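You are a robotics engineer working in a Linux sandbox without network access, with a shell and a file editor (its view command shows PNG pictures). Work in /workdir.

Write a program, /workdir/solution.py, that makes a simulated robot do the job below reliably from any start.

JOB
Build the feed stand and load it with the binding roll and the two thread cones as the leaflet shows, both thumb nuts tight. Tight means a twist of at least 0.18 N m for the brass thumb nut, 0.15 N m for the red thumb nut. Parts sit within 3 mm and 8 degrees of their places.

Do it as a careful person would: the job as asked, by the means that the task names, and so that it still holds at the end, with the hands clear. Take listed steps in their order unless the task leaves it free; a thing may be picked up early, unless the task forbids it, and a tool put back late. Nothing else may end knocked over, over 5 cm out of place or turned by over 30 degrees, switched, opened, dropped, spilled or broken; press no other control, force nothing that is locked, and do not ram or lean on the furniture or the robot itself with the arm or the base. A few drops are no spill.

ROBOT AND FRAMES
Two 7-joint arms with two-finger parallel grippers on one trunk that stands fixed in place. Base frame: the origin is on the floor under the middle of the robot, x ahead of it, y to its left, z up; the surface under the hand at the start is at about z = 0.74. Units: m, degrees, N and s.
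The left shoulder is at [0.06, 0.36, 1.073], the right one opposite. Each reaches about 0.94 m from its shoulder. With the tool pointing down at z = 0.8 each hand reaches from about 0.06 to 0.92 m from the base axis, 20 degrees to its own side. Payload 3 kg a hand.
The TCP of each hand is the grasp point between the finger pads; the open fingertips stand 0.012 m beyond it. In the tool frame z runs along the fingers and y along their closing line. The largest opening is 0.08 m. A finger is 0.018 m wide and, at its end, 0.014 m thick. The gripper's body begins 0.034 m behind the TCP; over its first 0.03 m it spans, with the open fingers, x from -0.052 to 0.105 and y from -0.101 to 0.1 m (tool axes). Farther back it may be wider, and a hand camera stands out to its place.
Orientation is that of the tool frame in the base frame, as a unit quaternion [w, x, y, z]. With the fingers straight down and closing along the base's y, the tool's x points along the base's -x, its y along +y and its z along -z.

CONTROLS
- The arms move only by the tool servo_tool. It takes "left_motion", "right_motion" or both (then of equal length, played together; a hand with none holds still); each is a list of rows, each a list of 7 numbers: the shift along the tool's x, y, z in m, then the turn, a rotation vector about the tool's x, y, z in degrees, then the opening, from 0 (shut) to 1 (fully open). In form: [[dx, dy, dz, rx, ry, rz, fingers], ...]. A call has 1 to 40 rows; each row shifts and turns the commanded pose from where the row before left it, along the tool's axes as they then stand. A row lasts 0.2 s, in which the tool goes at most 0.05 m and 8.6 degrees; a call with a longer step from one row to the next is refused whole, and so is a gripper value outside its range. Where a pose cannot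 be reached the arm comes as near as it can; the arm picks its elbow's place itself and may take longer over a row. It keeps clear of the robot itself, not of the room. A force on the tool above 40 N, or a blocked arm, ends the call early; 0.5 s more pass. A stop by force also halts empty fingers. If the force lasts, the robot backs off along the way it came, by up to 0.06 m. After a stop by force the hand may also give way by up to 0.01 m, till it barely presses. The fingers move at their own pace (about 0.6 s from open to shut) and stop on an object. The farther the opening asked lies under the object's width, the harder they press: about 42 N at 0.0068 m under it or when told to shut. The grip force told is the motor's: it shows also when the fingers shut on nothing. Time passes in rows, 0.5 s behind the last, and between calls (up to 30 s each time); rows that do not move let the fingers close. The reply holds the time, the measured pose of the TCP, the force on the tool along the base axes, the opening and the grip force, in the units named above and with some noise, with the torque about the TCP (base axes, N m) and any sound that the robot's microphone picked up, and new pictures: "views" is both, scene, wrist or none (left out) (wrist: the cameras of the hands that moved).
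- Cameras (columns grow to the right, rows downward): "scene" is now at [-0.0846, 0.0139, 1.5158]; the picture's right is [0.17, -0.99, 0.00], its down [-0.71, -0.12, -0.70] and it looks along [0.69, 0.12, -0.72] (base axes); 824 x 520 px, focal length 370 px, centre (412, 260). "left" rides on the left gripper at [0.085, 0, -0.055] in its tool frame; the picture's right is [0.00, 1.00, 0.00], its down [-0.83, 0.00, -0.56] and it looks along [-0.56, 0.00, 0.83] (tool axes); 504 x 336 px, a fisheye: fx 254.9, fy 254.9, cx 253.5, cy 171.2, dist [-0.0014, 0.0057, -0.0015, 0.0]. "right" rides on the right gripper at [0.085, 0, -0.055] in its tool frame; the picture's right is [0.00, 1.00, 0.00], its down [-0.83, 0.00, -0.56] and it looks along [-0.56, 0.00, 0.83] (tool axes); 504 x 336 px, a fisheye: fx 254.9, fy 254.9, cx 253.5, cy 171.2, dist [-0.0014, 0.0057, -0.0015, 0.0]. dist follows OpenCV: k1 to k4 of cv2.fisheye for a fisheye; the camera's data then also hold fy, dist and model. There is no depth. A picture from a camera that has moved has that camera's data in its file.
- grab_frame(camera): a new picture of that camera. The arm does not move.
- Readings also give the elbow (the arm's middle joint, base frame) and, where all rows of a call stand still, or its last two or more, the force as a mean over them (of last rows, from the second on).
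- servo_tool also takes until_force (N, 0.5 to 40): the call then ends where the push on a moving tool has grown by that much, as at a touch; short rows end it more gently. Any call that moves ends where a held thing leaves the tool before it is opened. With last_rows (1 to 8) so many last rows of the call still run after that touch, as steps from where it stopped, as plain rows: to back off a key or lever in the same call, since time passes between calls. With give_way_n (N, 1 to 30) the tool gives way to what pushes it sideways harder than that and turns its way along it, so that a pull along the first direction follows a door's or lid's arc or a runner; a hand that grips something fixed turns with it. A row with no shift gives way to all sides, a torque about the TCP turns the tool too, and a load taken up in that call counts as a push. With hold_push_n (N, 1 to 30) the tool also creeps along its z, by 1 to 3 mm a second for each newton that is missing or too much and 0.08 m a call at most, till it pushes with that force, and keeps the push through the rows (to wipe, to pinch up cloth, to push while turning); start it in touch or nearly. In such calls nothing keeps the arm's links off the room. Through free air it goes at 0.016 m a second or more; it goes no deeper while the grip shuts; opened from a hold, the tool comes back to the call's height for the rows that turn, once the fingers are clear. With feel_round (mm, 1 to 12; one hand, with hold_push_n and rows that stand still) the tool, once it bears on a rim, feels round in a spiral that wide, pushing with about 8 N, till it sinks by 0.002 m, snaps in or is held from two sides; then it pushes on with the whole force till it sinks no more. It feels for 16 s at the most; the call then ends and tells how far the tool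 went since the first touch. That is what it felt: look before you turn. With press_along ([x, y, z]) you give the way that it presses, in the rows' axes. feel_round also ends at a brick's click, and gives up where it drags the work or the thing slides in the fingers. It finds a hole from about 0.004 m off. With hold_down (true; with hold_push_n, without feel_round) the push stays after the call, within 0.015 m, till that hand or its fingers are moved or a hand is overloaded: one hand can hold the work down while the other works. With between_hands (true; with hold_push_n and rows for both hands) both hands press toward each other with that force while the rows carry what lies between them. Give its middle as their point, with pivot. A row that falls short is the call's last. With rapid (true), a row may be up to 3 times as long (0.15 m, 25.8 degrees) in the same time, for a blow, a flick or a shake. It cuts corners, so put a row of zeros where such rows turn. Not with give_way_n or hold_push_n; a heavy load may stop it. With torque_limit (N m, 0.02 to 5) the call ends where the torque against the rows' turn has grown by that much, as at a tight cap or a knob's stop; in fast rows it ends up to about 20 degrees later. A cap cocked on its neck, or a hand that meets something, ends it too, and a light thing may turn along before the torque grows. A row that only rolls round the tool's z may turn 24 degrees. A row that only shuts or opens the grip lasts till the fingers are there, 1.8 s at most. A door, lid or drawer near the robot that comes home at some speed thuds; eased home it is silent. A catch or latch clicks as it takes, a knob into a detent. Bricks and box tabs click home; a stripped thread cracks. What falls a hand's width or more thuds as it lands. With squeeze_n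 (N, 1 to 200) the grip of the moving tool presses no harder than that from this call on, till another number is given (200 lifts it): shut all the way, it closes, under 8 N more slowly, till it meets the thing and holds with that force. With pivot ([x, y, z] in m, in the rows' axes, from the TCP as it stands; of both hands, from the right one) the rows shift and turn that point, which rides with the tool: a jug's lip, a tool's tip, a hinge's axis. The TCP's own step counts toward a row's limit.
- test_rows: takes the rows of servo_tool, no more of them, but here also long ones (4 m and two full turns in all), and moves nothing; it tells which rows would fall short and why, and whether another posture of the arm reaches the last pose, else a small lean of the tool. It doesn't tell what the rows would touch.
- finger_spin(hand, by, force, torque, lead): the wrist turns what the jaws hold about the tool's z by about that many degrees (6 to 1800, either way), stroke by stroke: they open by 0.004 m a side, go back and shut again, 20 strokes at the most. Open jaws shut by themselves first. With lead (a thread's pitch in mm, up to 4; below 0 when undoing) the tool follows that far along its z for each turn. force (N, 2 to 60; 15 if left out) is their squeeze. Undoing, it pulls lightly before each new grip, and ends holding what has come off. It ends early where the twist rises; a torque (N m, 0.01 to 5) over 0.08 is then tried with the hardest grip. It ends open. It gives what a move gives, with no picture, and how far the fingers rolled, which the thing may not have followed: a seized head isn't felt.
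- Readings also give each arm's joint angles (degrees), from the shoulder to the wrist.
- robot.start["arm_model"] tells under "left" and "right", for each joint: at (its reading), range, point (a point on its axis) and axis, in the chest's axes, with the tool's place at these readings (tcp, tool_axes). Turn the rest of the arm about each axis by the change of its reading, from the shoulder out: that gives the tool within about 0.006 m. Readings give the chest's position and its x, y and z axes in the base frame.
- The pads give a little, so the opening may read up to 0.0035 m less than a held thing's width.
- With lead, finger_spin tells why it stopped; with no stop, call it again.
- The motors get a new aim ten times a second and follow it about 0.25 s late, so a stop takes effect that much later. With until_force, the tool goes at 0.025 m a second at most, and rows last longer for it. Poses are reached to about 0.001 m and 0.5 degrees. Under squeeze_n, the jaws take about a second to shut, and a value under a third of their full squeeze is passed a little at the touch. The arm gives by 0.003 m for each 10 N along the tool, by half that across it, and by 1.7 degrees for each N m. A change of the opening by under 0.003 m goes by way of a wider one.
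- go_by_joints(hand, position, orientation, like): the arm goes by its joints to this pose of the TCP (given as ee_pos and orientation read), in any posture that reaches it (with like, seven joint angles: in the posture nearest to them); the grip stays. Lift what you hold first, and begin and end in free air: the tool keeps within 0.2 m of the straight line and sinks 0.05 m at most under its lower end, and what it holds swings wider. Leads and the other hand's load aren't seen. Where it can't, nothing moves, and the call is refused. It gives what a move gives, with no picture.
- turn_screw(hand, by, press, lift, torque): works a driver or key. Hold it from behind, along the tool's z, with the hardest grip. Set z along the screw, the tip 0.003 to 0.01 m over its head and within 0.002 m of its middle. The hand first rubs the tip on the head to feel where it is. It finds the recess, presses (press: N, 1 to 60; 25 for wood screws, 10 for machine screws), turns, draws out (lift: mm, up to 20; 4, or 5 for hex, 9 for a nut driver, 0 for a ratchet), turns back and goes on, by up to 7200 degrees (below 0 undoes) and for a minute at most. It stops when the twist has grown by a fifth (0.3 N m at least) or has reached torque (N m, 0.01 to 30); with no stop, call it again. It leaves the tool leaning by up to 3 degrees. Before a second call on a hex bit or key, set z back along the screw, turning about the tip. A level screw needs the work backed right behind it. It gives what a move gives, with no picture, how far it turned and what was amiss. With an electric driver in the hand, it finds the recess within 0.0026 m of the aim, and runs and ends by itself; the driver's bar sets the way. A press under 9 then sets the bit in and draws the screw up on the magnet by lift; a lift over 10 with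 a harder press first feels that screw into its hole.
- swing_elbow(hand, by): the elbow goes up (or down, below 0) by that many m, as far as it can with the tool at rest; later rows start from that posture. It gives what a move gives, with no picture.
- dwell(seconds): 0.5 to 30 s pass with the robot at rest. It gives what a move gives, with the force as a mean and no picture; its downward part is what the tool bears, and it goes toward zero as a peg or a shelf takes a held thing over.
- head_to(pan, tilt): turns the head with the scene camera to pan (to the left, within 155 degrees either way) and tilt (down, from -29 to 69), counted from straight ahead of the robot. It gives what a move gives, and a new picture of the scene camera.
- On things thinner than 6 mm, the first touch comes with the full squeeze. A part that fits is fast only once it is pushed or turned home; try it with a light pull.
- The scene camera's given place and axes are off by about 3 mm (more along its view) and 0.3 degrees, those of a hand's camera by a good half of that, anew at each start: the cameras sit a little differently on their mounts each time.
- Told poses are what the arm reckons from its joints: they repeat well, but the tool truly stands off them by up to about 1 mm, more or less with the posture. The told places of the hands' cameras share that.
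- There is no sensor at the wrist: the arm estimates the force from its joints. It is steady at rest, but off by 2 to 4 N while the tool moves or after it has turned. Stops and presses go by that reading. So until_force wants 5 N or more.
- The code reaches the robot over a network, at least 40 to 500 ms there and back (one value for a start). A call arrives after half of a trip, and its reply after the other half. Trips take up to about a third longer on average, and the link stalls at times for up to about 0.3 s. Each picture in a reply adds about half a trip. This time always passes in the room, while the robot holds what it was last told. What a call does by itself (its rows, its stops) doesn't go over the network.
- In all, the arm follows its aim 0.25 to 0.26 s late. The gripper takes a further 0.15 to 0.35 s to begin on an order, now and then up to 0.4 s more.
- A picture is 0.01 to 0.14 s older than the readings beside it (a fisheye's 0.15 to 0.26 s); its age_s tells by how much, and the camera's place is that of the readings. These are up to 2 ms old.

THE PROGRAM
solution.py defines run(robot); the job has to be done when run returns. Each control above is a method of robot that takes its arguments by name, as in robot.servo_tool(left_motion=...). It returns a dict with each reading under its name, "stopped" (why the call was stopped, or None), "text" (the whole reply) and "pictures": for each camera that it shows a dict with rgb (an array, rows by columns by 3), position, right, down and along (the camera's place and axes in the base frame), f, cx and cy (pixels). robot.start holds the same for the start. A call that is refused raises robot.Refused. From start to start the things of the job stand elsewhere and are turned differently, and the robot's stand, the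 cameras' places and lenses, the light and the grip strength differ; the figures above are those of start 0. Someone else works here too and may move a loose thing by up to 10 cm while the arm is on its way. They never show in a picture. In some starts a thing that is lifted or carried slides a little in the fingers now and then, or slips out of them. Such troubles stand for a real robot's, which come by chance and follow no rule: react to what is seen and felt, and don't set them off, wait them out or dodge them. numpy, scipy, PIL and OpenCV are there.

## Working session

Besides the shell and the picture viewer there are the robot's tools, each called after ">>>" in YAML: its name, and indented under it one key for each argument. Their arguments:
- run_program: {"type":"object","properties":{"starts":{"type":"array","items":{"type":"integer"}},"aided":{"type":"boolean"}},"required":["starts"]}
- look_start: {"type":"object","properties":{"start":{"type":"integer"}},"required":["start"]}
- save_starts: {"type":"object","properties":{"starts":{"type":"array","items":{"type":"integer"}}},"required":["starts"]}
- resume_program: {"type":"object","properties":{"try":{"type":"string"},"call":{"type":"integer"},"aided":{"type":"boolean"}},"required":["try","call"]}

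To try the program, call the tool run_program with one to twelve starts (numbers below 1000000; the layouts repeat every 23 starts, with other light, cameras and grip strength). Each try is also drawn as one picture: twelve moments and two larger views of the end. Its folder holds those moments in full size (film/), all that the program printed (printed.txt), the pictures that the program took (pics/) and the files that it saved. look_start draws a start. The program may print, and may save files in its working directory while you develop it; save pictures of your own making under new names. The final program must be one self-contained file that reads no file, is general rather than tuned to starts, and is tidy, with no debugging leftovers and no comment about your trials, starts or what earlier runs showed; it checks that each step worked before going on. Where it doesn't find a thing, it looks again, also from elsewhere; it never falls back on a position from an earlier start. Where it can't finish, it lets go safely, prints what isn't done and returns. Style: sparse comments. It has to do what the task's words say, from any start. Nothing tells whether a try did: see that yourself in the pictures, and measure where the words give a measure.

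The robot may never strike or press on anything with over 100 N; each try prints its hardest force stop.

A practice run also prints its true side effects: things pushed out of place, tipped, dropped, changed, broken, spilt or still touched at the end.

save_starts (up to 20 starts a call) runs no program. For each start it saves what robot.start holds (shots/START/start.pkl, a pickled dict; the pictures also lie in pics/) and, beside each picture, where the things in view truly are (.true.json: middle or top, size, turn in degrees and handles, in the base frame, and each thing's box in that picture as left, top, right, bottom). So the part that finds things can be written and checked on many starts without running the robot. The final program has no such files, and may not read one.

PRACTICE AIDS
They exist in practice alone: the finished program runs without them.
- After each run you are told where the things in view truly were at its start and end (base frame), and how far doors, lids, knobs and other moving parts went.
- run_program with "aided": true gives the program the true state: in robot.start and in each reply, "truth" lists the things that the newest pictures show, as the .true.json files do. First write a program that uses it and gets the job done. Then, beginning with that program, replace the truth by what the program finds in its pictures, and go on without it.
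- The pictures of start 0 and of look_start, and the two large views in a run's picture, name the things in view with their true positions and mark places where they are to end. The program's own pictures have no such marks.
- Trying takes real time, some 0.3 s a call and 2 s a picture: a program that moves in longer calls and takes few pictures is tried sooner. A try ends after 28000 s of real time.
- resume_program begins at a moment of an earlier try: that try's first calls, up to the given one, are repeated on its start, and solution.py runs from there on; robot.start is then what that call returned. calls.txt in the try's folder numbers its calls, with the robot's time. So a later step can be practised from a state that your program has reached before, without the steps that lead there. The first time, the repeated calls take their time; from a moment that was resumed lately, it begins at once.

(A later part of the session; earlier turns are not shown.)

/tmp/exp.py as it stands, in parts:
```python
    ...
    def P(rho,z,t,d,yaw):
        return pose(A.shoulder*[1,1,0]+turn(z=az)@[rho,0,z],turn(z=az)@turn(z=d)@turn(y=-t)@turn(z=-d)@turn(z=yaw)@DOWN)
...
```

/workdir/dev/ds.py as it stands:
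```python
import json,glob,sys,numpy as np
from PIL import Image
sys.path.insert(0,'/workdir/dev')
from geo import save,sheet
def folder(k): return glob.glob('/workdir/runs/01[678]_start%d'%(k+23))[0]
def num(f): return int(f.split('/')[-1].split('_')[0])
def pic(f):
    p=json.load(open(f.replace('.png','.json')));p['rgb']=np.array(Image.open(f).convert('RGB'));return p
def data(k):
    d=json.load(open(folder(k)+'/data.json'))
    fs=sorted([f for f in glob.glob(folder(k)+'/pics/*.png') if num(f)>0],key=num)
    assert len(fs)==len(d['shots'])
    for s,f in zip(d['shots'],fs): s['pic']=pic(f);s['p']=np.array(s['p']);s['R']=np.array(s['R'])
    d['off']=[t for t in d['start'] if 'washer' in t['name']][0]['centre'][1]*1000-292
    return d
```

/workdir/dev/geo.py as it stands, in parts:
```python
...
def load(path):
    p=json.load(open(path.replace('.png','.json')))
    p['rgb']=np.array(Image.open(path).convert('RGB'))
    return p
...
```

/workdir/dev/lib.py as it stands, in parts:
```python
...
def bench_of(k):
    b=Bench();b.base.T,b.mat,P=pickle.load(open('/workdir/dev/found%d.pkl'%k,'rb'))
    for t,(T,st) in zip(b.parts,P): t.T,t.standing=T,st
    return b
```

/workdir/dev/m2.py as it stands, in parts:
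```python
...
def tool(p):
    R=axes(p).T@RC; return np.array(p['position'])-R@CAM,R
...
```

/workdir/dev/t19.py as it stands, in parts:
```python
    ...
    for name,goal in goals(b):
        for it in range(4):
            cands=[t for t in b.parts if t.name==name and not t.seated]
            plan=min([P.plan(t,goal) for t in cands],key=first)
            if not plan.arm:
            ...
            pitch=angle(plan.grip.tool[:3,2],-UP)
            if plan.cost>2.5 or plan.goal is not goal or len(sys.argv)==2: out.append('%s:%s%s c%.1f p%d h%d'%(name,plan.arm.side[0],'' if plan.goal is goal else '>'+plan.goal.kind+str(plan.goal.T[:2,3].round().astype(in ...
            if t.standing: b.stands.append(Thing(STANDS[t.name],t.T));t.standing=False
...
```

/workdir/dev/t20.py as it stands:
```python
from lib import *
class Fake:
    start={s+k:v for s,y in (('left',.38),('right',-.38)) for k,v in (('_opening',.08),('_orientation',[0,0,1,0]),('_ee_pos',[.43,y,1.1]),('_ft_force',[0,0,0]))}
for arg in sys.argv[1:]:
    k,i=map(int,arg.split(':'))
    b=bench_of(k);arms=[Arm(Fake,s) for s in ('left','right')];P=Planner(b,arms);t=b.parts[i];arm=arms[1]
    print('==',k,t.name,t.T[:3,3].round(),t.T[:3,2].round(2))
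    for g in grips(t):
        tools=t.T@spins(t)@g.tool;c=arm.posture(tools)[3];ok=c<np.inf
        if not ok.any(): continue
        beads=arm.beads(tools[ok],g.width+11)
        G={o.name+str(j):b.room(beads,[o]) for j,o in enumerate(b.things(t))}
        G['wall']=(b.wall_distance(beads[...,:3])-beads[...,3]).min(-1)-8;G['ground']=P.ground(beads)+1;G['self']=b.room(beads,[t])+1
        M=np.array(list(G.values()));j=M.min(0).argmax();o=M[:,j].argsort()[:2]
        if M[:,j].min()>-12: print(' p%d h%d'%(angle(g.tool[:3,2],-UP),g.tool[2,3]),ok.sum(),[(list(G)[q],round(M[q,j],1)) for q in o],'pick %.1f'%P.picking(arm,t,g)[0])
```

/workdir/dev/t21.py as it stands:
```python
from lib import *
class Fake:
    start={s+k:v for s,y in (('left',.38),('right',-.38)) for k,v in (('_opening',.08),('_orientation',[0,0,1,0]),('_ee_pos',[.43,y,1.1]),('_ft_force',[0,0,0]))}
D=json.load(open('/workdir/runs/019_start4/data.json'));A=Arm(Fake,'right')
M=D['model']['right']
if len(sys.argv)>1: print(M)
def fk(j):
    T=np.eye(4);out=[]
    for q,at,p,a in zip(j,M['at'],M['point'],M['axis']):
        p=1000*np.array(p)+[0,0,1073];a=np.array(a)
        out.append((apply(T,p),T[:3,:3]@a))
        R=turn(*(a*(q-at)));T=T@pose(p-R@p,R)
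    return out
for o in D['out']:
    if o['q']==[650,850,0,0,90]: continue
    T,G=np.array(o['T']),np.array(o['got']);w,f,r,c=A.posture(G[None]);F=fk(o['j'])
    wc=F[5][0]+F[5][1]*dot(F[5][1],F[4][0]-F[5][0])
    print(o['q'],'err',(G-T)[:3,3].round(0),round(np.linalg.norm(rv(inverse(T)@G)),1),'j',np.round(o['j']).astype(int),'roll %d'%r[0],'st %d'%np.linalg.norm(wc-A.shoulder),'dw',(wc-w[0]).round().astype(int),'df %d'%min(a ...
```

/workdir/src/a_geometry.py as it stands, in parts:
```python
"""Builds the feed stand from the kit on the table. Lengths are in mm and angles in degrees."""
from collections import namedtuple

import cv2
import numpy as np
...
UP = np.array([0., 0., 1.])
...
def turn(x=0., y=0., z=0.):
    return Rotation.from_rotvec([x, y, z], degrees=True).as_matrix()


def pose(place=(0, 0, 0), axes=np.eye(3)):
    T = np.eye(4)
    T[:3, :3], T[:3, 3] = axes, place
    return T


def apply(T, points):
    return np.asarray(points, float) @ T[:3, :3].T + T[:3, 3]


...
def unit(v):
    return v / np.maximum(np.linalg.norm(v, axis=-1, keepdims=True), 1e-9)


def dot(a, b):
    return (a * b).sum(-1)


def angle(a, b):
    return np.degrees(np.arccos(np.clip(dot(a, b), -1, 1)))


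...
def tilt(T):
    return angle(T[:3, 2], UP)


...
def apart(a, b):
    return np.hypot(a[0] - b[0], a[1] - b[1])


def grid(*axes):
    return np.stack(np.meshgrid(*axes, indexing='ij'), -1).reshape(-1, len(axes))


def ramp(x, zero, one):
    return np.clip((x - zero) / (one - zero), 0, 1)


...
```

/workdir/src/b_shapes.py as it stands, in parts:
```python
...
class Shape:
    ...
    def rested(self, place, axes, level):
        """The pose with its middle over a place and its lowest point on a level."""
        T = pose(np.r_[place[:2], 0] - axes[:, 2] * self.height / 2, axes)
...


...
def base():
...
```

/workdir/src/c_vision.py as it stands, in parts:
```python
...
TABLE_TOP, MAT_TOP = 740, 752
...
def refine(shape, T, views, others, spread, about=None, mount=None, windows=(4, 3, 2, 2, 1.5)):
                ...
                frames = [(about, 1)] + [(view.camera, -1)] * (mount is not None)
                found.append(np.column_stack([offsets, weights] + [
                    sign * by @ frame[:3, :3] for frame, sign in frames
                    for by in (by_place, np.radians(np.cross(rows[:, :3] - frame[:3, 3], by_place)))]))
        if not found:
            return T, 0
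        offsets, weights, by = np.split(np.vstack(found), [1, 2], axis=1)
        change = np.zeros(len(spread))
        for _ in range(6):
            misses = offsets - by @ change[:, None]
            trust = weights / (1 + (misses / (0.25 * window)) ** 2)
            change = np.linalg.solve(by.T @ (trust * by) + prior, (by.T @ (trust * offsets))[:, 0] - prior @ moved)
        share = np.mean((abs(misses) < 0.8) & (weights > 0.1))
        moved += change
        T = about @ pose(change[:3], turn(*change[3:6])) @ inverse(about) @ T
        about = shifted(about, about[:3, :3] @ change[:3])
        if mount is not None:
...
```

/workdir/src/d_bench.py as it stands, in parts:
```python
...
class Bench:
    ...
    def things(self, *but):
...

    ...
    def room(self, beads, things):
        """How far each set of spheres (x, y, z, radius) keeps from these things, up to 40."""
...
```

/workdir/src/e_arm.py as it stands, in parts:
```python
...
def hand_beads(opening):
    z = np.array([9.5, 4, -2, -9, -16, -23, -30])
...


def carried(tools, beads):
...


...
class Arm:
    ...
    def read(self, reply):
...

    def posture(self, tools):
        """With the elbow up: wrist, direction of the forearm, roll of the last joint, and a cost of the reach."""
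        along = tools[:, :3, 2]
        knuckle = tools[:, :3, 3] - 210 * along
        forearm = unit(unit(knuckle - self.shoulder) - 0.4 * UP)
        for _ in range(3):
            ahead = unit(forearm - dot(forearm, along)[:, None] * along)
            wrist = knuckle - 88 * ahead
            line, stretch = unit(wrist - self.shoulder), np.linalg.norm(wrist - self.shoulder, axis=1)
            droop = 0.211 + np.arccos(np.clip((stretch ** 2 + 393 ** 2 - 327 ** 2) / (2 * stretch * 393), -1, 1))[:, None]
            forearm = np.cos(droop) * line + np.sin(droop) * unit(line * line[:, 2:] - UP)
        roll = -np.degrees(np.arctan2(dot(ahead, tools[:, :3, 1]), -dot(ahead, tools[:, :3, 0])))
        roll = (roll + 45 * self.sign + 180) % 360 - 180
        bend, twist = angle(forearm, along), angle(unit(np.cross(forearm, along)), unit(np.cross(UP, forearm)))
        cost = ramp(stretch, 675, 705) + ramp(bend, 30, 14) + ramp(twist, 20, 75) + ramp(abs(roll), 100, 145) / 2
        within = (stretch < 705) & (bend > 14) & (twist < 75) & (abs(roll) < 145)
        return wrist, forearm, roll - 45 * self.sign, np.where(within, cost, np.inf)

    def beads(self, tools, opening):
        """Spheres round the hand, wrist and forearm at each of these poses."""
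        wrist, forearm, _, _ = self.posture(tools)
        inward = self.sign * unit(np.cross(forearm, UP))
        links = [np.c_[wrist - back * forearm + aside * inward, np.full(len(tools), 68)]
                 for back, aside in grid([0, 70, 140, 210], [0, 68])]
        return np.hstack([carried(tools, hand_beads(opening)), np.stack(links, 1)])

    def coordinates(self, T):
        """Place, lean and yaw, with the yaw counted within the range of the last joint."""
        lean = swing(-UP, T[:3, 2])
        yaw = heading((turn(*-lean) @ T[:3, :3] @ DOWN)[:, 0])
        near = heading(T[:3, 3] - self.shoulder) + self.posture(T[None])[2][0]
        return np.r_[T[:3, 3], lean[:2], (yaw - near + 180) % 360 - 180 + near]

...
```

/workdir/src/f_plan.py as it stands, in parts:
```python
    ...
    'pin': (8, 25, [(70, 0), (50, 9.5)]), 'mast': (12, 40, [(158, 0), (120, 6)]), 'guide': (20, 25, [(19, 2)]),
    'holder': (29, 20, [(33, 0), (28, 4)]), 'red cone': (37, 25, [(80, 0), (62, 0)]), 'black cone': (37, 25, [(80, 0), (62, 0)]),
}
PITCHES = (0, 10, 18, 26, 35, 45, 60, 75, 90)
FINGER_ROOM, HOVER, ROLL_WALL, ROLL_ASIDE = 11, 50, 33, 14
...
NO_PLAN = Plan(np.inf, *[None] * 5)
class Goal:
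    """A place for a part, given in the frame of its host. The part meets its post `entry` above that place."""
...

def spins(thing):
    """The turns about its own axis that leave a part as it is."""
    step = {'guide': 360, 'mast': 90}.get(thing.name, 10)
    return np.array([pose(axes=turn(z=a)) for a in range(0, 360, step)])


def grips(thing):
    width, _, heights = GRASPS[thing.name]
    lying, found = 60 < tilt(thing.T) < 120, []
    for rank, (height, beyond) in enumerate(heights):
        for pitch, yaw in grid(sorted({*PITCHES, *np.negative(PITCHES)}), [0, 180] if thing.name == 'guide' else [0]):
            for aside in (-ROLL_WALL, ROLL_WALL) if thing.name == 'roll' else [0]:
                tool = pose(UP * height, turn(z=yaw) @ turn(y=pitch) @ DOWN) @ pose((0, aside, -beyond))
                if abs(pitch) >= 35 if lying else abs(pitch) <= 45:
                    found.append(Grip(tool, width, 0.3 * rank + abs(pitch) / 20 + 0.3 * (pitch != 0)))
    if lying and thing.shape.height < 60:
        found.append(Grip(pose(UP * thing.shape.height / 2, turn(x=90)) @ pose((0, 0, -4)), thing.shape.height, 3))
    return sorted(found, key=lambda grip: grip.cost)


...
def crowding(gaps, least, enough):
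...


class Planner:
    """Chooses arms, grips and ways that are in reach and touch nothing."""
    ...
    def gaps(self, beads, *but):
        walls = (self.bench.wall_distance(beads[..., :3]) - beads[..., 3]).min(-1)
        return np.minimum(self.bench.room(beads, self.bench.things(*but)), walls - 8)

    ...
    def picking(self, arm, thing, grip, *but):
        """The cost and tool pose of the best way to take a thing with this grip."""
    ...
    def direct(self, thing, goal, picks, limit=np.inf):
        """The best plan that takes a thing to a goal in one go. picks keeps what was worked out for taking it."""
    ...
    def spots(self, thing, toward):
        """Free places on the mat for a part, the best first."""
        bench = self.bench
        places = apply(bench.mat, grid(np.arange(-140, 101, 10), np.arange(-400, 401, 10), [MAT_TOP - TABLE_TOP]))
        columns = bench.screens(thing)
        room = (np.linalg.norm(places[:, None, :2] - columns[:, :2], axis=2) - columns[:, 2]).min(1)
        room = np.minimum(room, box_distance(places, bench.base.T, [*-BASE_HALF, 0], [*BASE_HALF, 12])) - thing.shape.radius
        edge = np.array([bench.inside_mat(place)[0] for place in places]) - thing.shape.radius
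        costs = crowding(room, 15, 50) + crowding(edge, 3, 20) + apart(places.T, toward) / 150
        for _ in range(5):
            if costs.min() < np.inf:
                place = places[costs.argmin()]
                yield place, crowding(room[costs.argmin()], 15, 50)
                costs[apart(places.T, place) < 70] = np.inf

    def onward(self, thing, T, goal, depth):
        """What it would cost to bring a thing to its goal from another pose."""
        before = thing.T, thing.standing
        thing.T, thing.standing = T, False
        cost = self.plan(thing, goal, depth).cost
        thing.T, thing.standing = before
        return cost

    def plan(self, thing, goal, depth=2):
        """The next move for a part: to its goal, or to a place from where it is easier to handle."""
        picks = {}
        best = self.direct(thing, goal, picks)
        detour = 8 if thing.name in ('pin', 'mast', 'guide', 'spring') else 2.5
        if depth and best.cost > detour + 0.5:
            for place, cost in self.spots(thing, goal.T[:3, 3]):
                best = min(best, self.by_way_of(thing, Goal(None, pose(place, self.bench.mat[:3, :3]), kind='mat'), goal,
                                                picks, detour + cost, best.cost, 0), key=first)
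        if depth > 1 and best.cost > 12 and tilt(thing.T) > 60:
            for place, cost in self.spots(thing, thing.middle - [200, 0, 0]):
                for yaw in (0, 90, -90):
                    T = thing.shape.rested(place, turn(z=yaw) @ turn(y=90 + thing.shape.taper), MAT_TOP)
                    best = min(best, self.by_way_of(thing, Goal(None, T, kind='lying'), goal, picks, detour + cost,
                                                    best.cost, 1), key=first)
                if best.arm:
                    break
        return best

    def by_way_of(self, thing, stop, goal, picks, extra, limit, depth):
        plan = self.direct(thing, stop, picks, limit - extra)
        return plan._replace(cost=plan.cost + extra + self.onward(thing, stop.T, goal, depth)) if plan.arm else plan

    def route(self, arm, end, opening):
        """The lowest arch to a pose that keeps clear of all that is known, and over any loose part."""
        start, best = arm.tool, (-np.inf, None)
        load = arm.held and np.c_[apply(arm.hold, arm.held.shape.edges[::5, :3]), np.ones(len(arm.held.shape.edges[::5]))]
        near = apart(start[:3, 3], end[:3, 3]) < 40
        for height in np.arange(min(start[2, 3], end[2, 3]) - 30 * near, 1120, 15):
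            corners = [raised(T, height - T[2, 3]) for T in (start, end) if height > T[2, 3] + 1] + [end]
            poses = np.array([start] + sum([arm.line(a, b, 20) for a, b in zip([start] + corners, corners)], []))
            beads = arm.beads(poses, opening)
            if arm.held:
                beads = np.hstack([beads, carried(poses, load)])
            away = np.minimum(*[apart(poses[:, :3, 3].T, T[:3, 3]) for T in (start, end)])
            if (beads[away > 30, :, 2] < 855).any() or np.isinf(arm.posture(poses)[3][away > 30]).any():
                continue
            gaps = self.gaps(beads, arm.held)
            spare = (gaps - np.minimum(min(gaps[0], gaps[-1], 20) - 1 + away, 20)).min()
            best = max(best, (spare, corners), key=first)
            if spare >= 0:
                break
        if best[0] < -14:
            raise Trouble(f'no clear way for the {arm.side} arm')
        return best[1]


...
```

```bash
cd /workdir; python - <<'EOF'
p='src/e_arm.py';s=open(p).read()
a=s.index("    def posture(self, tools):");b=s.index("    def coordinates(")
s=s[:a]+'''    def posture(self, tools):
        """For an arm in one plane with the tool: wrist, direction of the forearm, last joint, and a cost of the reach."""
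        along = tools[:, :3, 2]
        knuckle = tools[:, :3, 3] - 210 * along
        across = unit(np.cross(along, knuckle - self.shoulder))
        ahead = np.cross(across, along)
        wrist = knuckle - 88 * ahead
        line, stretch = unit(wrist - self.shoulder), np.linalg.norm(wrist - self.shoulder, axis=1)
        droop = 0.211 + np.arccos(np.clip((stretch ** 2 + 393 ** 2 - 327 ** 2) / (2 * stretch * 393), -1, 1))[:, None]
        forearm = np.cos(droop) * line + np.sin(droop) * np.cross(line, across)
        roll = -np.degrees(np.arctan2(dot(ahead, tools[:, :3, 1]), -dot(ahead, tools[:, :3, 0])))
        roll = (roll + 45 * self.sign + 180) % 360 - 180
        bend = angle(line, along) - np.degrees(droop[:, 0]) - 20 * ramp(stretch, 680, 620)
        twist = angle(across, unit(np.cross(line, UP)))
        cost = ramp(stretch, 675, 715) + ramp(bend, 15, 0) + ramp(twist, 15, 55) + ramp(abs(roll), 100, 145) / 2
        within = (stretch < 715) & (bend > 0) & (twist < 55) & (abs(roll) < 145)
        return wrist, forearm, roll - 45 * self.sign, np.where(within, cost, np.inf)

    def beads(self, tools, opening):
        """Spheres round the hand, wrist and forearm at each of these poses."""
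        wrist, forearm, _, _ = self.posture(tools)
        inward = self.sign * unit(np.cross(wrist - self.shoulder, -tools[:, :3, 2]))
        links = [np.c_[wrist - back * forearm + aside * inward, 66 + 25 * abs(inward[:, 2])]
                 for back, aside in grid([0, 70, 140, 210], [0, 68])]
        return np.hstack([carried(tools, hand_beads(opening)), np.stack(links, 1)])

'''+s[b:]
open(p,'w').write(s)
EOF
cd dev; sed -i "s/'ax6',F\[5\]\[1\].round(1))/'ax6',F[5][1].round(1),(A.beads(G[None],0)[0,-7,:3]-w[0]).round(),c.round(1))/" t21.py; python t21.py 2>&1 | cut -c1-250 | head -22
```

```text
[850, 800, 35, 0, 180] err [ 1. -0.  1.] 0.4 j [ -24   67    3   66   -5   12 -177] roll 180 st 677 dw [ 0 -5 -3] df 0 ax6 [ 0.3  0.9 -0. ] [26. 63.  1.] [0.8]
[875, 780, 40, 0, 180] err [0. 0. 1.] 0.4 j [ -23   77    2   53   -6   11 -177] roll 179 st 701 dw [ 0 -6 -2] df 1 ax6 [ 0.3  0.9 -0. ] [25. 63. -1.] [1.3]
[880, 780, 45, 0, 180] err [-1.  0.  0.] 0.5 j [ -24   79    2   52   -6    4 -177] roll 180 st 702 dw [-1 -7 -3] df 1 ax6 [ 0.3  0.9 -0. ] [26. 63.  1.] [1.8]
[886, 780, 45, 0, 180] err [ 1. -1. -1.] 0.4 j [ -23   82    2   46   -6    7 -176] roll 179 st 709 dw [ 0 -5 -2] df 1 ax6 [ 0.3  0.9 -0.1] [25. 63. -1.] [1.8]
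[890, 780, 49, 0, 180] err [0. 0. 0.] 0.2 j [ -23   84    2   43   -6    3 -176] roll 180 st 711 dw [ 0 -6 -2] df 1 ax6 [ 0.3  0.9 -0.1] [26. 63.  0.] [2.1]
[894, 780, 49, 0, 180] err [-0. -0.  0.] 0.5 j [ -23   87    1   39   -6    5 -176] roll 179 st 715 dw [ 0 -6 -2] df 2 ax6 [ 0.3  0.9 -0.1] [25. 63. -1.] [2.1]
[898, 780, 49, 0, 180] err [-1.  0. -0.] 0.4 j [ -23   93    4   28   -5   11 -179] roll 180 st 719 dw [ 1 -4 -3] df 4 ax6 [ 0.4  0.9 -0. ] [26. 63.  1.] [inf]
[880, 780, 45, 0, 110] err [ 1. -0. -0.] 0.3 j [ -17   80   -7   49   22    6 -124] roll 109 st 705 dw [12 18  0] df 2 ax6 [0.5 0.8 0.2] [25. 63. -0.] [1.4]
[880, 780, 55, 0, 180] err [-0.  0.  0.] 0.1 j [ -23   83   -1   50  -13   -8 -167] roll 180 st 704 dw [ -4 -20   0] df 2 ax6 [ 0.2  1.  -0.2] [25. 63.  0.] [inf]
[860, 780, 45, 20, 180] err [ 0. -1.  0.] 0.4 j [ -42   79   32   61  -17    6 -188] roll 199 st 687 dw [ -5 -14 -10] df 1 ax6 [0.4 0.9 0.3] [32. 52. 31.] [inf]
[860, 780, 45, -20, 160] err [-0.  0. -0.] 0.1 j [  -7   76  -25   62   -7    6 -136] roll 141 st 686 dw [ 1 -7  2] df 0 ax6 [ 0.1  0.9 -0.5] [ 13.  60. -30.] [1.2]
[840, 800, 45, 40, 180] err [ 1.  0. -1.] 5.4 j [-10  70 -26  61  88  42 119] roll 208 st 687 dw [32 20 31] df 28 ax6 [0.7 0.1 0.7] [32. 42. 43.] [inf]
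[840, 800, 45, -40, 140] err [-0. -0. -0.] 0.4 j [   9   78  -46   67   12   19 -122] roll 115 st 676 dw [ 2  6 -8] df 2 ax6 [ 0.2  0.8 -0.6] [  6.  52. -43.] [0.6]
[820, 800, 30, 60, 180] err [-0. -0.  0.] 0.5 j [ -34   69   14   56   19   46 -200] roll 192 st 697 dw [7 9 2] df 5 ax6 [0.6 0.7 0.5] [32. 51. 32.] [inf]
[820, 800, 30, -60, 120] err [ 0. -0.  0.] 0.4 j [   0   73  -34   56    4   45 -109] roll 106 st 695 dw [ 0  1 -5] df 1 ax6 [ 0.2  0.9 -0.5] [ 12.  59. -33.] [0.9]
[600, 790, 45, 90, 90] err [-1.  0.  1.] 0.2 j [ -26   41   -7  105   58   62 -142] roll 108 st 560 dw [39 18 27] df 32 ax6 [0.9 0.1 0.4] [37. 34. 46.] [0.7]
[600, 790, 60, 90, 90] err [ 0.  0. -0.] 0.1 j [ -34   47   -3   99   63   74 -146] roll 112 st 580 dw [39  9 34] df 37 ax6 [ 0.9 -0.1  0.5] [36. 20. 54.] [inf]
[600, 790, 45, -90, 90] err [ 0. -1.  0.] 0.2 j [ 34  58 -50 109  -3  42 -70] roll 71 st 544 dw [-1 -4  0] df 1 ax6 [-0.1  0.7 -0.7] [ -3.  50. -46.] [0.7]
[600, 790, 60, -90, 90] err [-0. -0. -0.] 0.1 j [ 40  68 -54 104  -7  51 -63] roll 67 st 564 dw [ 0 -7  4] df 3 ax6 [-0.3  0.6 -0.8] [-12.  39. -55.] [inf]
[600, 790, 45, 0, 180] err [-0. -0. -1.] 0.3 j [  7  38 -26 116 162  17  34] roll 179 st 513 dw [125   3 112] df 27 ax6 [ 0.1 -0.9  0.4] [25. 63.  0.] [inf]
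[600, 790, 60, 0, 180] err [ 0.  1. -0.] 5.6 j [ 44  63 -58 124 164  37  68] roll 181 st 477 dw [97 46 97] df 49 ax6 [ 0.4 -0.6  0.8] [26. 63.  1.] [inf]
[520, 790, 45, 0, 180] err [-0. -1. -0.] 0.3 j [ 49  53 -58 136 154  34  70] roll 179 st 420 dw [111  45  83] df 46 ax6 [ 0.5 -0.6  0.7] [25. 63. -1.] [inf]
```

```bash
cd /workdir; python - <<'EOF'
p='src/e_arm.py';s=open(p).read()
s=s.replace("""        cost = ramp(stretch, 675, 715) + ramp(bend, 15, 0) + ramp(twist, 15, 55) + ramp(abs(roll), 100, 145) / 2
        within = (stretch < 715) & (bend > 0) & (twist < 55) & (abs(roll) < 145)""",
"""        wound = abs(roll) + 25 * ramp(twist, 20, 55)
        cost = ramp(stretch, 675, 715) + ramp(bend, 15, 0) + ramp(twist, 15, 55) + ramp(wound, 100, 148) / 2
        within = (stretch < 715) & (bend > 0) & (twist < 55) & (wound < 148)""")
open(p,'w').write(s)
p='src/f_plan.py';s=open(p).read()
s=s.replace("'holder': (29, 20, [(33, 0), (28, 4)])","'holder': (29, 20, [(33, 0), (29, 4), (36, 6)])")
s=s.replace("PITCHES = (0, 10, 18, 26, 35, 45, 60, 75, 90)","PITCHES = (0, 10, 18, 26, 33, 39, 45, 60, 75, 90)")
s=s.replace("if abs(pitch) >= 35 if lying","if abs(pitch) >= 30 if lying")
a=s.index("    def onward(");b=s.index("    def route(")
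s=s[:a]+'''    def plan(self, thing, goal, depth=2):
        """The next move for a part: to its goal, or to a place from where it is easier to handle."""
        picks = {}
        best = self.direct(thing, goal, picks)
        detour = 8 if thing.name in ('pin', 'mast', 'guide', 'spring') else 2.5

        def better(stop, extra, depth):
            plan = self.direct(thing, stop, picks, best.cost - extra)
            if plan.arm:
                with supposing(thing, stop.T):
                    plan = plan._replace(cost=plan.cost + extra + self.plan(thing, goal, depth).cost)
            return min(best, plan, key=first)

        if depth and best.cost > detour + 0.5:
            for stop, cost in self.spots(thing, goal.T[:3, 3]):
                best = better(stop, detour + cost, 0)
        if depth > 1 and best.cost > 12 and tilt(thing.T) > 60:
            for stop, cost in self.spots(thing, thing.middle - [250, 0, 0]):
                for yaw in (0, 90, -90) if best.cost > 20 else ():
                    T = thing.shape.rested(stop.T[:3, 3], turn(z=yaw) @ turn(y=90 + thing.shape.taper), MAT_TOP)
                    best = better(Goal(None, T, kind='lying'), detour + cost, 1)
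        return best

    def graspable(self, thing):
        return any(self.picking(arm, thing, grip)[0] < 5 + grip.cost for grip in grips(thing) for arm in self.arms)

    def aside(self, thing, toward, needed):
        """A plan that sets a thing down on the mat so that the needed one can be taken."""
        picks, best = {}, NO_PLAN
        for stop, cost in self.spots(thing, toward):
            plan = self.direct(thing, stop, picks)
            with supposing(thing, stop.T):
                if plan.arm and not best.arm and self.graspable(needed):
                    best = plan
        return best

    def next_move(self, things, goal):
        """The move for one of these like parts, or first for a part that is in its way or would be shut in by it."""
        plan = min((self.plan(thing, goal) for thing in things), key=first)
        loose = [part for part in self.bench.parts if not part.seated and part.T is not None and part not in things]
        front = apply(self.bench.base.T, [-BASE_HALF[0] - 45, 0, 0])
        if plan.goal is goal:
            for other in loose:
                if apart(other.middle, goal.T[:3, 3]) < 250 and not other.standing:
                    with supposing(plan.thing, goal.T):
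                        if self.graspable(other):
                            continue
                        rescue = self.spots(other, front)
                    rescue = self.aside(other, front, other)
                    if rescue.arm:
                        return rescue
        for other in sorted(loose, key=lambda part: -part.shape.height) if not plan.arm else ():
            for thing in things:
                if apart(other.middle, thing.middle) < 250:
                    with supposing(other, None):
                        helps = self.graspable(thing)
                    if helps and (plan := self.aside(other, front, thing)).arm:
                        return plan
        return plan

'''+s[b:]
s=s.replace("""                        rescue = self.spots(other, front)
""","")
s=s.replace("yield place, crowding(room[costs.argmin()], 15, 50)","yield Goal(None, pose(place, bench.mat[:3, :3]), kind='mat'), crowding(room[costs.argmin()], 15, 50)")
s=s.replace('''def spins(thing):''','''@contextmanager
def supposing(thing, T):
    before, thing.T, thing.standing = (thing.T, thing.standing), T, False
    try:
        yield
    finally:
        thing.T, thing.standing = before


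def spins(thing):''')
open(p,'w').write(s)
p='src/a_geometry.py';s=open(p).read()
s=s.replace("from collections import namedtuple\n","from collections import namedtuple\nfrom contextlib import contextmanager\n")
open(p,'w').write(s)
p='dev/t19.py';s=open(p).read()
s=s.replace("plan=min([P.plan(t,goal) for t in cands],key=first)","plan=P.next_move(cands,goal)").replace("range(4)","range(6)").replace("h%d'%(name,","h%d'%(t.name,")
open(p,'w').write(s)
EOF
cd dev; export OMP_NUM_THREADS=1; python t19.py $(seq 0 11) > /tmp/a 2>&1 & python t19.py $(seq 12 22) > /tmp/b 2>&1; wait; cat /tmp/a /tmp/b
```

```text
0 8s brass nut:l>mat[746, 360] c4.6 p17 h0 | holder:r c5.7 p45 h0 | mast:r>mat[576, 60] c0.9 p0 h0
1 7s 
2 8s red nut:r>mat[576, 10] c2.3 p17 h0
3 7s brass nut:l>mat[676, 440] c6.7 p45 h0 | holder:r c5.1 p32 h0
4 8s **holder NONE**
5 7s 
6 8s red nut:l>mat[676, -220] c5.3 p17 h0
7 8s brass nut:l>mat[746, 360] c4.6 p17 h0 | black cone:r>mat[666, -180] c2.3 p25 h0 | holder:r c4.7 p32 h0
8 9s white flange:l c3.4 p32 h11 | brass nut:l>mat[746, 360] c4.8 p17 h0 | holder:r c2.9 p17 h0
9 8s red nut:r>mat[676, -170] c5.1 p17 h0
10 6s red cone:r c4.4 p32 h0
11 9s brass nut:l>mat[816, 370] c3.7 p9 h0
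12 12s brass nut:l>mat[796, 300] c3.5 p9 h0 | mast:r>mat[576, 60] c0.9 p0 h0 | holder:r c3.5 p32 h0
13 9s **holder NONE** | red nut:r>mat[576, 60] c1.9 p9 h0
14 9s brass nut:l>mat[816, 370] c3.9 p9 h0
15 9s mast:r>mat[576, 60] c0.9 p0 h0 | **holder NONE**
16 7s black cone:r c3.1 p32 h0
17 7s brass nut:l>mat[736, 360] c4.2 p17 h0 | black cone:r c5.4 p25 h0
18 8s **holder NONE**
19 9s brass nut:l>mat[676, 440] c6.2 p39 h0
20 12s mast:r>mat[576, 10] c0.9 p0 h0 | holder:r c3.8 p32 h0
21 9s mast:r>mat[576, 60] c0.8 p0 h0 | holder:r c2.9 p25 h0
22 10s mast:r>mat[576, 60] c0.9 p0 h0 | holder:r c3.6 p32 h0
```

```bash
cd /workdir/dev; sed -i "s/t=b.parts\[i\];arm=arms\[1\]/t=b.parts[i];arm=arms[1]\n    for o in b.parts:\n        if o.name in ('plate','pad','pin','mast'): o.T=None/; s/M\[:,j\].min()>-12/M[:,j].min()>-40/" t20.py; OMP_NUM_THREADS=1 python t20.py 4:13 13:13 15:14 18:14 | sed 's/np.float64//g'
```

```text
== 4 holder [ 928. -147.  742.] [-0. -0.  1.]
 p45 h31 4 [('ground', (-13.5)), ('wall', (-7.6))] pick inf
 p45 h31 2 [('wall', (-4.9)), ('self', (4.6))] pick inf
 p39 h40 2 [('wall', (-4.3)), ('ground', (-0.3))] pick inf
 p39 h40 2 [('wall', (-4.3)), ('self', (6.3))] pick inf
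 p45 h40 5 [('ground', (-11.8)), ('wall', (-8.9))] pick inf
 p45 h40 3 [('wall', (-4.5)), ('self', (6.3))] pick inf
== 13 holder [ 894. -202.  748.] [ 0.41 -0.02  0.91]
 p45 h31 1 [('wall', (2.0)), ('self', (4.6))] pick inf
 p45 h31 1 [('wall', (2.0)), ('self', (4.6))] pick inf
 p45 h40 1 [('wall', (3.4)), ('self', (6.3))] pick inf
 p45 h40 1 [('wall', (3.4)), ('self', (6.3))] pick inf
== 15 holder [ 934. -392.  758.] [-0.91  0.41 -0.11]
 p45 h33 1 [('ground', (-27.6)), ('red cone4', (-10.8))] pick inf
 p45 h33 1 [('ground', (-27.6)), ('red cone4', (-10.8))] pick inf
 p45 h31 1 [('ground', (-24.8)), ('red cone4', (-10.9))] pick inf
 p45 h31 1 [('ground', (-24.8)), ('red cone4', (-10.9))] pick inf
 p45 h40 1 [('ground', (-24.1)), ('red cone4', (-11.7))] pick inf
 p45 h40 1 [('ground', (-24.1)), ('red cone4', (-11.7))] pick inf
 p59 h33 4 [('ground', (1.3)), ('self', (6.0))] pick inf
 p59 h33 4 [('ground', (-13.5)), ('self', (6.0))] pick inf
 p59 h31 4 [('self', (4.6)), ('ground', (5.0))] pick 4.1
 p59 h31 4 [('ground', (-13.5)), ('self', (4.6))] pick inf
 p59 h39 5 [('ground', (5.8)), ('self', (6.2))] pick 4.4
 p59 h39 5 [('ground', (-13.5)), ('self', (6.2))] pick inf
 p75 h33 4 [('ground', (1.6)), ('self', (6.3))] pick inf
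 p75 h33 5 [('ground', (1.6)), ('self', (6.3))] pick inf
 p75 h30 4 [('self', (5.1)), ('ground', (5.8))] pick 5.3
 p75 h30 5 [('self', (5.1)), ('ground', (5.8))] pick 5.2
 p75 h37 4 [('self', (6.3)), ('ground', (6.9))] pick 5.4
 p75 h37 5 [('self', (6.3)), ('ground', (6.9))] pick 5.3
== 18 holder [ 902. -352.  759.] [ 0.99 -0.12 -0.11]
```

```bash
cd /workdir; python - <<'EOF'
p='src/f_plan.py';s=open(p).read()
s=s.replace("PITCHES = (0, 10, 18, 26, 33, 39, 45, 60, 75, 90)","PITCHES = (0, 10, 18, 26, 33, 39, 45, 53, 62, 75, 90, 105, 120, 135)")
s=s.replace("if abs(pitch) >= 30 if lying else abs(pitch) <= 45:","if abs(abs(pitch) - tilt(thing.T)) < 58:")
s=s.replace("self.bench.things(*but)), walls - 8)","self.bench.things(*but)), walls)")
open(p,'w').write(s)
EOF
cd dev; export OMP_NUM_THREADS=1; python t19.py 4 13 > /tmp/a 2>&1 & python t19.py 15 18 > /tmp/b 2>&1; wait; cat /tmp/a /tmp/b
```

```text
4 9s holder:r c7.1 p39 h0
13 9s holder:r c6.6 p61 h0 | red nut:r>mat[676, -170] c6.7 p25 h0
15 9s mast:r>mat[576, 60] c0.9 p0 h0 | **holder NONE**
18 7s **holder NONE**
```

```bash
cd /workdir; cat src/f_plan.py | sed -n 60,235p
```

```text
def way_out(thing):
    return thing.T[:3, 2] if tilt(thing.T) < 60 else UP


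def backed(tools, by):
    tools = tools.copy()
    tools[:, :3, 3] += by
    return tools


def crowding(gaps, least, enough):
    return np.where(gaps < least, np.inf, 3 * ramp(gaps, enough, least) ** 2)


class Planner:
    """Chooses arms, grips and ways that are in reach and touch nothing."""

    def __init__(self, bench, arms):
        self.bench, self.arms = bench, arms

    def gaps(self, beads, *but):
        walls = (self.bench.wall_distance(beads[..., :3]) - beads[..., 3]).min(-1)
        return np.minimum(self.bench.room(beads, self.bench.things(*but)), walls)

    def ground(self, beads):
        return (self.bench.ground_distance(beads[..., :3]) - beads[..., 3]).min(-1)

    def strain(self, arm, tools, opening, *but):
        """The cost of being at these poses."""
        beads = arm.beads(tools, opening)
        return arm.posture(tools)[3] + crowding(self.gaps(beads, *but), 2.5, 12) + crowding(self.ground(beads), 1.5, 3)

    def picking(self, arm, thing, grip, *but):
        """The cost and tool pose of the best way to take a thing with this grip."""
        tools, opening = thing.T @ spins(thing) @ grip.tool, grip.width + FINGER_ROOM
        costs = arm.posture(tools)[3]
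        for back in (0, 12, 28, 50, 80):
            left = np.flatnonzero(costs < np.inf)
            if len(left):
                poses = backed(tools[left], back * way_out(thing))
                costs[left] = np.maximum(costs[left], self.strain(arm, poses, opening, thing, *but))
                if thing.name != 'roll':
                    costs[left[self.bench.room(arm.beads(poses, opening), [thing]) < 1.2]] = np.inf
        return grip.cost + costs.min(), tools[costs.argmin()]

    def placing(self, arm, thing, tool, width, goal):
        """The cost, the part's pose from the goal, and the height to let go at, for a tool posed so on the part."""
        turns = spins(thing)
        if goal.kind == 'hub':
            turns = np.vstack([turns @ pose((side * ROLL_ASIDE, 0, 0)) for side in (-1, 1)])
        if goal.kind == 'lying':
            turns = np.array([inverse(goal.T) @ pose(goal.T[:3, 3], turn(z=a) @ goal.T[:3, :3]) for a in (-30, 0, 30)])[:, None] @ turns
            turns = turns.reshape(-1, 4, 4)
        tools, opening = goal.T @ turns @ tool, width + FINGER_ROOM
        costs, heights = arm.posture(tools)[3], np.zeros(len(tools))
        if goal.kind == 'thread' and angle(tool[:3, 2], -UP) > 3:
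            return np.inf, None, 0
        left, but = np.flatnonzero(costs < np.inf), [thing] + [self.bench.base] * (goal.kind == 'hub')
        while len(left):
            beads = arm.beads(backed(tools[left], heights[left, None] * UP), opening)
            short = np.maximum(2 - self.gaps(beads, *but), 1 - self.ground(beads))
            left, short = left[short > 0], short[short > 0]
            heights[left] += np.maximum(short, 1.5)
            costs[heights > max(goal.entry - 10, 0)] = np.inf
            left = left[costs[left] < np.inf]
        for back in (9, 25, 50, goal.entry + HOVER):
            left = np.flatnonzero(costs < np.inf)
            if len(left):
                poses = backed(tools[left], np.minimum(heights[left, None] + back, goal.entry + HOVER) * UP)
                costs[left] = np.maximum(costs[left], self.strain(arm, poses, opening, *but))
        if goal.kind == 'hub':
            costs += self.strain(arm, goal.T @ np.array([pusher(T[:3, 3], 60) for T in turns]), 60, thing)
        costs += heights / 30
        return costs.min(), turns[costs.argmin()], heights[costs.argmin()]

    def direct(self, thing, goal, picks, limit=np.inf):
        """The best plan that takes a thing to a goal in one go. picks keeps what was worked out for taking it."""
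        best = NO_PLAN._replace(cost=limit)
        for k, grip in enumerate(grips(thing)):
            for arm in self.arms:
                if grip.cost < best.cost - 0.3:
                    if (arm, k) not in picks:
                        picks[arm, k] = self.picking(arm, thing, grip)
                    cost, tool = picks[arm, k]
                    if cost < best.cost:
                        cost += self.placing(arm, thing, grip.tool, grip.width, goal)[0]
                    if cost < best.cost:
                        best = Plan(cost, arm, thing, grip, tool, goal)
        return best if best.arm else NO_PLAN

    def spots(self, thing, toward):
        """Free places on the mat for a part, the best first."""
        bench = self.bench
        places = apply(bench.mat, grid(np.arange(-140, 101, 10), np.arange(-400, 401, 10), [MAT_TOP - TABLE_TOP]))
        columns = bench.screens(thing)
        room = (np.linalg.norm(places[:, None, :2] - columns[:, :2], axis=2) - columns[:, 2]).min(1)
        room = np.minimum(room, box_distance(places, bench.base.T, [*-BASE_HALF, 0], [*BASE_HALF, 12])) - thing.shape.radius
        edge = np.array([bench.inside_mat(place)[0] for place in places]) - thing.shape.radius
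        costs = crowding(room, 15, 50) + crowding(edge, 3, 20) + apart(places.T, toward) / 150
        for _ in range(5):
            if costs.min() < np.inf:
                place = places[costs.argmin()]
                yield Goal(None, pose(place, bench.mat[:3, :3]), kind='mat'), crowding(room[costs.argmin()], 15, 50)
                costs[apart(places.T, place) < 70] = np.inf

    def plan(self, thing, goal, depth=2):
        """The next move for a part: to its goal, or to a place from where it is easier to handle."""
        picks = {}
        best = self.direct(thing, goal, picks)
        detour = 8 if thing.name in ('pin', 'mast', 'guide', 'spring') else 2.5

        def better(stop, extra, depth):
            plan = self.direct(thing, stop, picks, best.cost - extra)
            if plan.arm:
                with supposing(thing, stop.T):
                    plan = plan._replace(cost=plan.cost + extra + self.plan(thing, goal, depth).cost)
            return min(best, plan, key=first)

        if depth and best.cost > detour + 0.5:
            for stop, cost in self.spots(thing, goal.T[:3, 3]):
                best = better(stop, detour + cost, 0)
        if depth > 1 and best.cost > 12 and tilt(thing.T) > 60:
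            for stop, cost in self.spots(thing, thing.middle - [250, 0, 0]):
                for yaw in (0, 90, -90) if best.cost > 20 else ():
                    T = thing.shape.rested(stop.T[:3, 3], turn(z=yaw) @ turn(y=90 + thing.shape.taper), MAT_TOP)
                    best = better(Goal(None, T, kind='lying'), detour + cost, 1)
        return best

    def graspable(self, thing):
        return any(self.picking(arm, thing, grip)[0] < 5 + grip.cost for grip in grips(thing) for arm in self.arms)

    def aside(self, thing, toward, needed):
        """A plan that sets a thing down on the mat so that the needed one can be taken."""
        picks, best = {}, NO_PLAN
        for stop, cost in self.spots(thing, toward):
            plan = self.direct(thing, stop, picks)
            with supposing(thing, stop.T):
                if plan.arm and not best.arm and self.graspable(needed):
                    best = plan
        return best

    def next_move(self, things, goal):
        """The move for one of these like parts, or first for a part that is in its way or would be shut in by it."""
        plan = min((self.plan(thing, goal) for thing in things), key=first)
        loose = [part for part in self.bench.parts if not part.seated and part.T is not None and part not in things]
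        front = apply(self.bench.base.T, [-BASE_HALF[0] - 45, 0, 0])
        if plan.goal is goal:
            for other in loose:
                if apart(other.middle, goal.T[:3, 3]) < 250 and not other.standing:
                    with supposing(plan.thing, goal.T):
                        if self.graspable(other):
                            continue
                    rescue = self.aside(other, front, other)
                    if rescue.arm:
                        return rescue
        for other in sorted(loose, key=lambda part: -part.shape.height) if not plan.arm else ():
            for thing in things:
                if apart(other.middle, thing.middle) < 250:
                    with supposing(other, None):
                        helps = self.graspable(thing)
                    if helps and (plan := self.aside(other, front, thing)).arm:
                        return plan
        return plan

    def route(self, arm, end, opening):
        """The lowest arch to a pose that keeps clear of all that is known, and over any loose part."""
        start, best = arm.tool, (-np.inf, None)
        load = arm.held and np.c_[apply(arm.hold, arm.held.shape.edges[::5, :3]), np.ones(len(arm.held.shape.edges[::5]))]
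        near = apart(start[:3, 3], end[:3, 3]) < 40
        for height in np.arange(min(start[2, 3], end[2, 3]) - 30 * near, 1120, 15):
            corners = [raised(T, height - T[2, 3]) for T in (start, end) if height > T[2, 3] + 1] + [end]
            poses = np.array([start] + sum([arm.line(a, b, 20) for a, b in zip([start] + corners, corners)], []))
            beads = arm.beads(poses, opening)
            if arm.held:
                beads = np.hstack([beads, carried(poses, load)])
```

```bash
cd /workdir/dev; cat >> lib.py <<'EOF'
class Fake:
    start={s+k:v for s,y in (('left',.38),('right',-.38)) for k,v in (('_opening',.08),('_orientation',[0,0,1,0]),('_ee_pos',[.43,y,1.1]),('_ft_force',[0,0,0]))}
EOF
cat > t22.py <<'EOF'
from lib import *
for k in (15,18):
    b=bench_of(k);arms=[Arm(Fake,s) for s in ('left','right')];P=Planner(b,arms);t=b.parts[14];arm=arms[1]
    for o in b.parts:
        if o.name in ('plate','pad','pin','mast'): o.T=None
    G=[g for g in grips(t) if P.picking(arm,t,g)[0]<np.inf]
    print(k,[(round(angle(g.tool[:3,2],-UP)),round(P.picking(arm,t,g)[0],1)) for g in G])
    for stop,c in P.spots(t,t.middle-[250,0,0]):
        print(stop.T[:3,3].round(),'upright',P.direct(t,stop,{}).cost)
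        for yaw in (0,90,-90,180):
            T=t.shape.rested(stop.T[:3,3],turn(z=yaw)@turn(y=90+t.shape.taper),MAT_TOP)
            c=P.direct(t,Goal(None,T,kind='lying'),{}).cost
            with supposing(t,T):
                print('  ',yaw,round(c,1),[(round(angle(g.tool[:3,2],-UP)),round(P.picking(arm,t,g)[0],1)) for g in grips(t) if P.picking(arm,t,g)[0]<np.inf][:4],[round(P.direct(t,s,{}).cost,1) for s,_ in P.spots(t,[677,37])])
        break
EOF
OMP_NUM_THREADS=1 python t22.py | sed 's/np.float64//g'
```

```text
15 [(53, (4.5)), (62, (4.1)), (62, (4.3)), (75, (5.3)), (75, (5.2)), (75, (5.4)), (75, (5.3))]
[ 696. -340.  752.] upright inf
   0 4.2 [(90, (3.7)), (62, (4.3)), (62, (4.7)), (75, (4.4))] [inf, inf, inf, inf, inf]
   90 4.4 [(90, (3.4)), (62, (4.2)), (62, (5.0)), (75, (4.5))] [inf, inf, inf, inf, inf]
   -90 4.5 [(39, (5.9)), (45, (6.0)), (39, (4.7)), (90, (3.8))] [(5.6), (6.2), (5.3), (6.5), (5.2)]
   180 inf [(90, (5.9)), (90, (6.3)), (90, (6.7)), (105, (6.2))] [inf, inf, inf, inf, inf]
18 []
[ 596. -340.  752.] upright inf
   0 inf [(90, (9.2)), (90, (5.7)), (90, (7.4))] [inf, inf, inf, inf, inf]
   90 inf [(45, (4.0)), (90, (4.1)), (45, (4.0)), (53, (4.1))] [inf, inf, inf, inf, inf]
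   -90 inf [(120, (8.4)), (135, (8.1)), (135, (8.3))] [inf, inf, inf, inf, inf]
   180 inf [(105, (5.9)), (105, (6.2)), (120, (7.5)), (120, (6.9))] [inf, inf, inf, inf, inf]
```

```bash
cd /workdir; python - <<'EOF'
p='src/f_plan.py';s=open(p).read()
a=s.index("        if goal.kind == 'lying':");b=s.index("        tools, opening = goal.T @ turns @ tool")
s=s[:a]+s[b:]
a=s.index("        if depth > 1 and best.cost > 12");b=s.index("    def route(")
s=s[:a]+'''        if depth > 1 and best.cost > 14 and tilt(thing.T) > 60:
            for stop, cost in self.spots(thing, thing.middle - [280, 0, 0]):
                for yaw in (90, -90, 60, -60, 120, -120, 30, -30, 0):
                    T = thing.shape.rested(stop.T[:3, 3], turn(z=yaw) @ turn(y=90 + thing.shape.taper), MAT_TOP)
                    if best.cost > 19:
                        best = better(Goal(None, T, kind='mat'), detour + cost, 1)
        return best

    def graspable(self, thing, *but):
        return any(self.picking(arm, thing, grip, *but)[0] < 5 + grip.cost for grip in grips(thing) for arm in self.arms)

    def aside(self, thing, needed, *but):
        """A plan that sets a thing down before the base so that the needed one can be taken."""
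        picks = {}
        for stop, _ in self.spots(thing, apply(self.bench.base.T, [-BASE_HALF[0] - 45, 0, 0])):
            plan = self.direct(thing, stop, picks)
            with supposing(thing, stop.T):
                if plan.arm and self.graspable(needed, *but):
                    return plan
        return NO_PLAN

    def clearing(self, thing, loose):
        """A plan that moves one of the fewest parts that keep the hand from a thing."""
        blockers = sorted((part for part in loose if apart(part.middle, thing.middle) < 300), key=lambda part: -part.shape.height)
        if not self.graspable(thing, *blockers):
            return NO_PLAN
        for part in list(blockers):
            if self.graspable(thing, *set(blockers) - {part}):
                blockers.remove(part)
        return min([NO_PLAN] + [self.aside(part, thing, *set(blockers) - {part}) for part in blockers], key=first)

    def next_move(self, things, goal):
        """The move for one of these like parts, or first for a part that is in its way or would be shut in by it."""
        plan = min((self.plan(thing, goal) for thing in things), key=first)
        loose = [part for part in self.bench.parts if not part.seated and part.T is not None and part not in things]
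        if not plan.arm:
            return min((self.clearing(thing, loose) for thing in things), key=first)
        for other in loose if plan.goal is goal else ():
            if apart(other.middle, goal.T[:3, 3]) < 250 and not other.standing:
                with supposing(plan.thing, goal.T):
                    shut_in = not self.graspable(other)
                if shut_in and (rescue := self.aside(other, other)).arm:
                    return rescue
        return plan

'''+s[b:]
open(p,'w').write(s)
EOF
cd dev; sed -i 's/range(6)/range(8)/' t19.py; export OMP_NUM_THREADS=1; python t19.py $(seq 0 11) > /tmp/a 2>&1 & python t19.py $(seq 12 22) > /tmp/b 2>&1; wait; cat /tmp/a /tmp/b
```

```text
0 11s brass nut:l>mat[746, 360] c4.6 p17 h0 | holder:r c5.7 p45 h0 | mast:r>mat[576, 60] c0.9 p0 h0
1 7s 
2 8s red nut:r>mat[676, -220] c6.2 p25 h0
3 11s brass nut:l>mat[676, 440] c6.7 p45 h0 | holder:r c3.6 p25 h0
4 12s holder:r c7.1 p39 h0
5 9s 
6 13s red nut:l>mat[676, -220] c5.3 p17 h0
7 14s brass nut:l>mat[746, 360] c4.6 p17 h0 | black cone:r>mat[666, -180] c2.3 p25 h0 | holder:r c3.8 p32 h0
8 15s white flange:l c3.4 p32 h11 | brass nut:l>mat[746, 360] c4.8 p17 h0 | holder:r c2.9 p17 h0
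9 12s red nut:r>mat[676, -170] c5.1 p17 h0
10 11s red cone:r c4.4 p32 h0
11 18s brass nut:l>mat[816, 370] c3.7 p9 h0
12 11s brass nut:l>mat[796, 300] c3.5 p9 h0 | mast:r>mat[576, 60] c0.9 p0 h0 | holder:r c3.5 p32 h0
13 10s holder:r c6.6 p61 h0 | red nut:r>mat[676, -170] c6.7 p25 h0
14 14s brass nut:l>mat[816, 370] c3.9 p9 h0
15 10s mast:r>mat[576, 60] c0.9 p0 h0 | **holder NONE**
16 10s black cone:r c3.1 p32 h0
17 8s brass nut:l>mat[806, 370] c4.1 p9 h0 | black cone:r c5.4 p25 h0
18 18s red cone:r>mat[666, -180] c0.0 p0 h0 | mast:r>mat[576, 60] c0.9 p0 h0 | **holder NONE**
19 15s brass nut:l>mat[676, 440] c6.2 p39 h0
20 15s mast:r>mat[576, 10] c0.9 p0 h0 | holder:r c3.8 p32 h0
21 16s mast:r>mat[576, 60] c0.8 p0 h0 | holder:r c2.9 p25 h0
22 17s mast:r>mat[576, 60] c0.9 p0 h0 | holder:r c3.6 p32 h0
```

```bash
cd /workdir/dev; python - <<'EOF'
s=open('t19.py').read()
s=s.replace("            if not plan.arm:\n","            if not plan.arm:\n                pickle.dump((b,goal),open('/tmp/stuck%d.pkl'%k,'wb'))\n")
open('t19.py','w').write(s)
EOF
export OMP_NUM_THREADS=1; python t19.py 15 15 >/dev/null & python t19.py 18 18 > /dev/null; wait
cat > t22.py <<'EOF'
from lib import *
for k in (15,18):
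    b,goal=pickle.load(open('/tmp/stuck%d.pkl'%k,'rb'));arms=[Arm(Fake,s) for s in ('left','right')];P=Planner(b,arms);t=b.parts[14];arm=arms[1]
    G=[g for g in grips(t) if P.picking(arm,t,g)[0]<np.inf]
    print(k,t.seated,[(round(angle(g.tool[:3,2],-UP)),round(P.picking(arm,t,g)[0],1)) for g in G])
    for stop,c in P.spots(t,t.middle-[280,0,0]):
        print(stop.T[:3,3].round(),'upright',P.direct(t,stop,{}).cost)
        for yaw in (90,-90,60,-60,120,-120,30,-30,0):
            T=t.shape.rested(stop.T[:3,3],turn(z=yaw)@turn(y=90+t.shape.taper),MAT_TOP)
            c=P.direct(t,Goal(None,T,kind='mat'),{}).cost
            with supposing(t,T):
                pk=[(round(angle(g.tool[:3,2],-UP)),round(P.picking(arm,t,g)[0],1)) for g in grips(t) if P.picking(arm,t,g)[0]<np.inf][:2]
                if pk[0][0]<70 and c<99: print('  ',yaw,round(c,1),pk,[round(P.direct(t,s,{}).cost,1) for s,_ in P.spots(t,goal.T[:3,3])])
    print([s.T[:2,3].round() for s,_ in P.spots(t,goal.T[:3,3])])
EOF
python t22.py | sed 's/np.float64//g'
```

```text
15 False []
[ 646. -310.  752.] upright infTraceback (most recent call last):
  File "/workdir/dev/t22.py", line 13, in <module>
    if pk[0][0]<70 and c<99: print('  ',yaw,round(c,1),pk,[round(P.direct(t,s,{}).cost,1) for s,_ in P.spots(t,goal.T[:3,3])])
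       ~~^^^
IndexError: list index out of range
```

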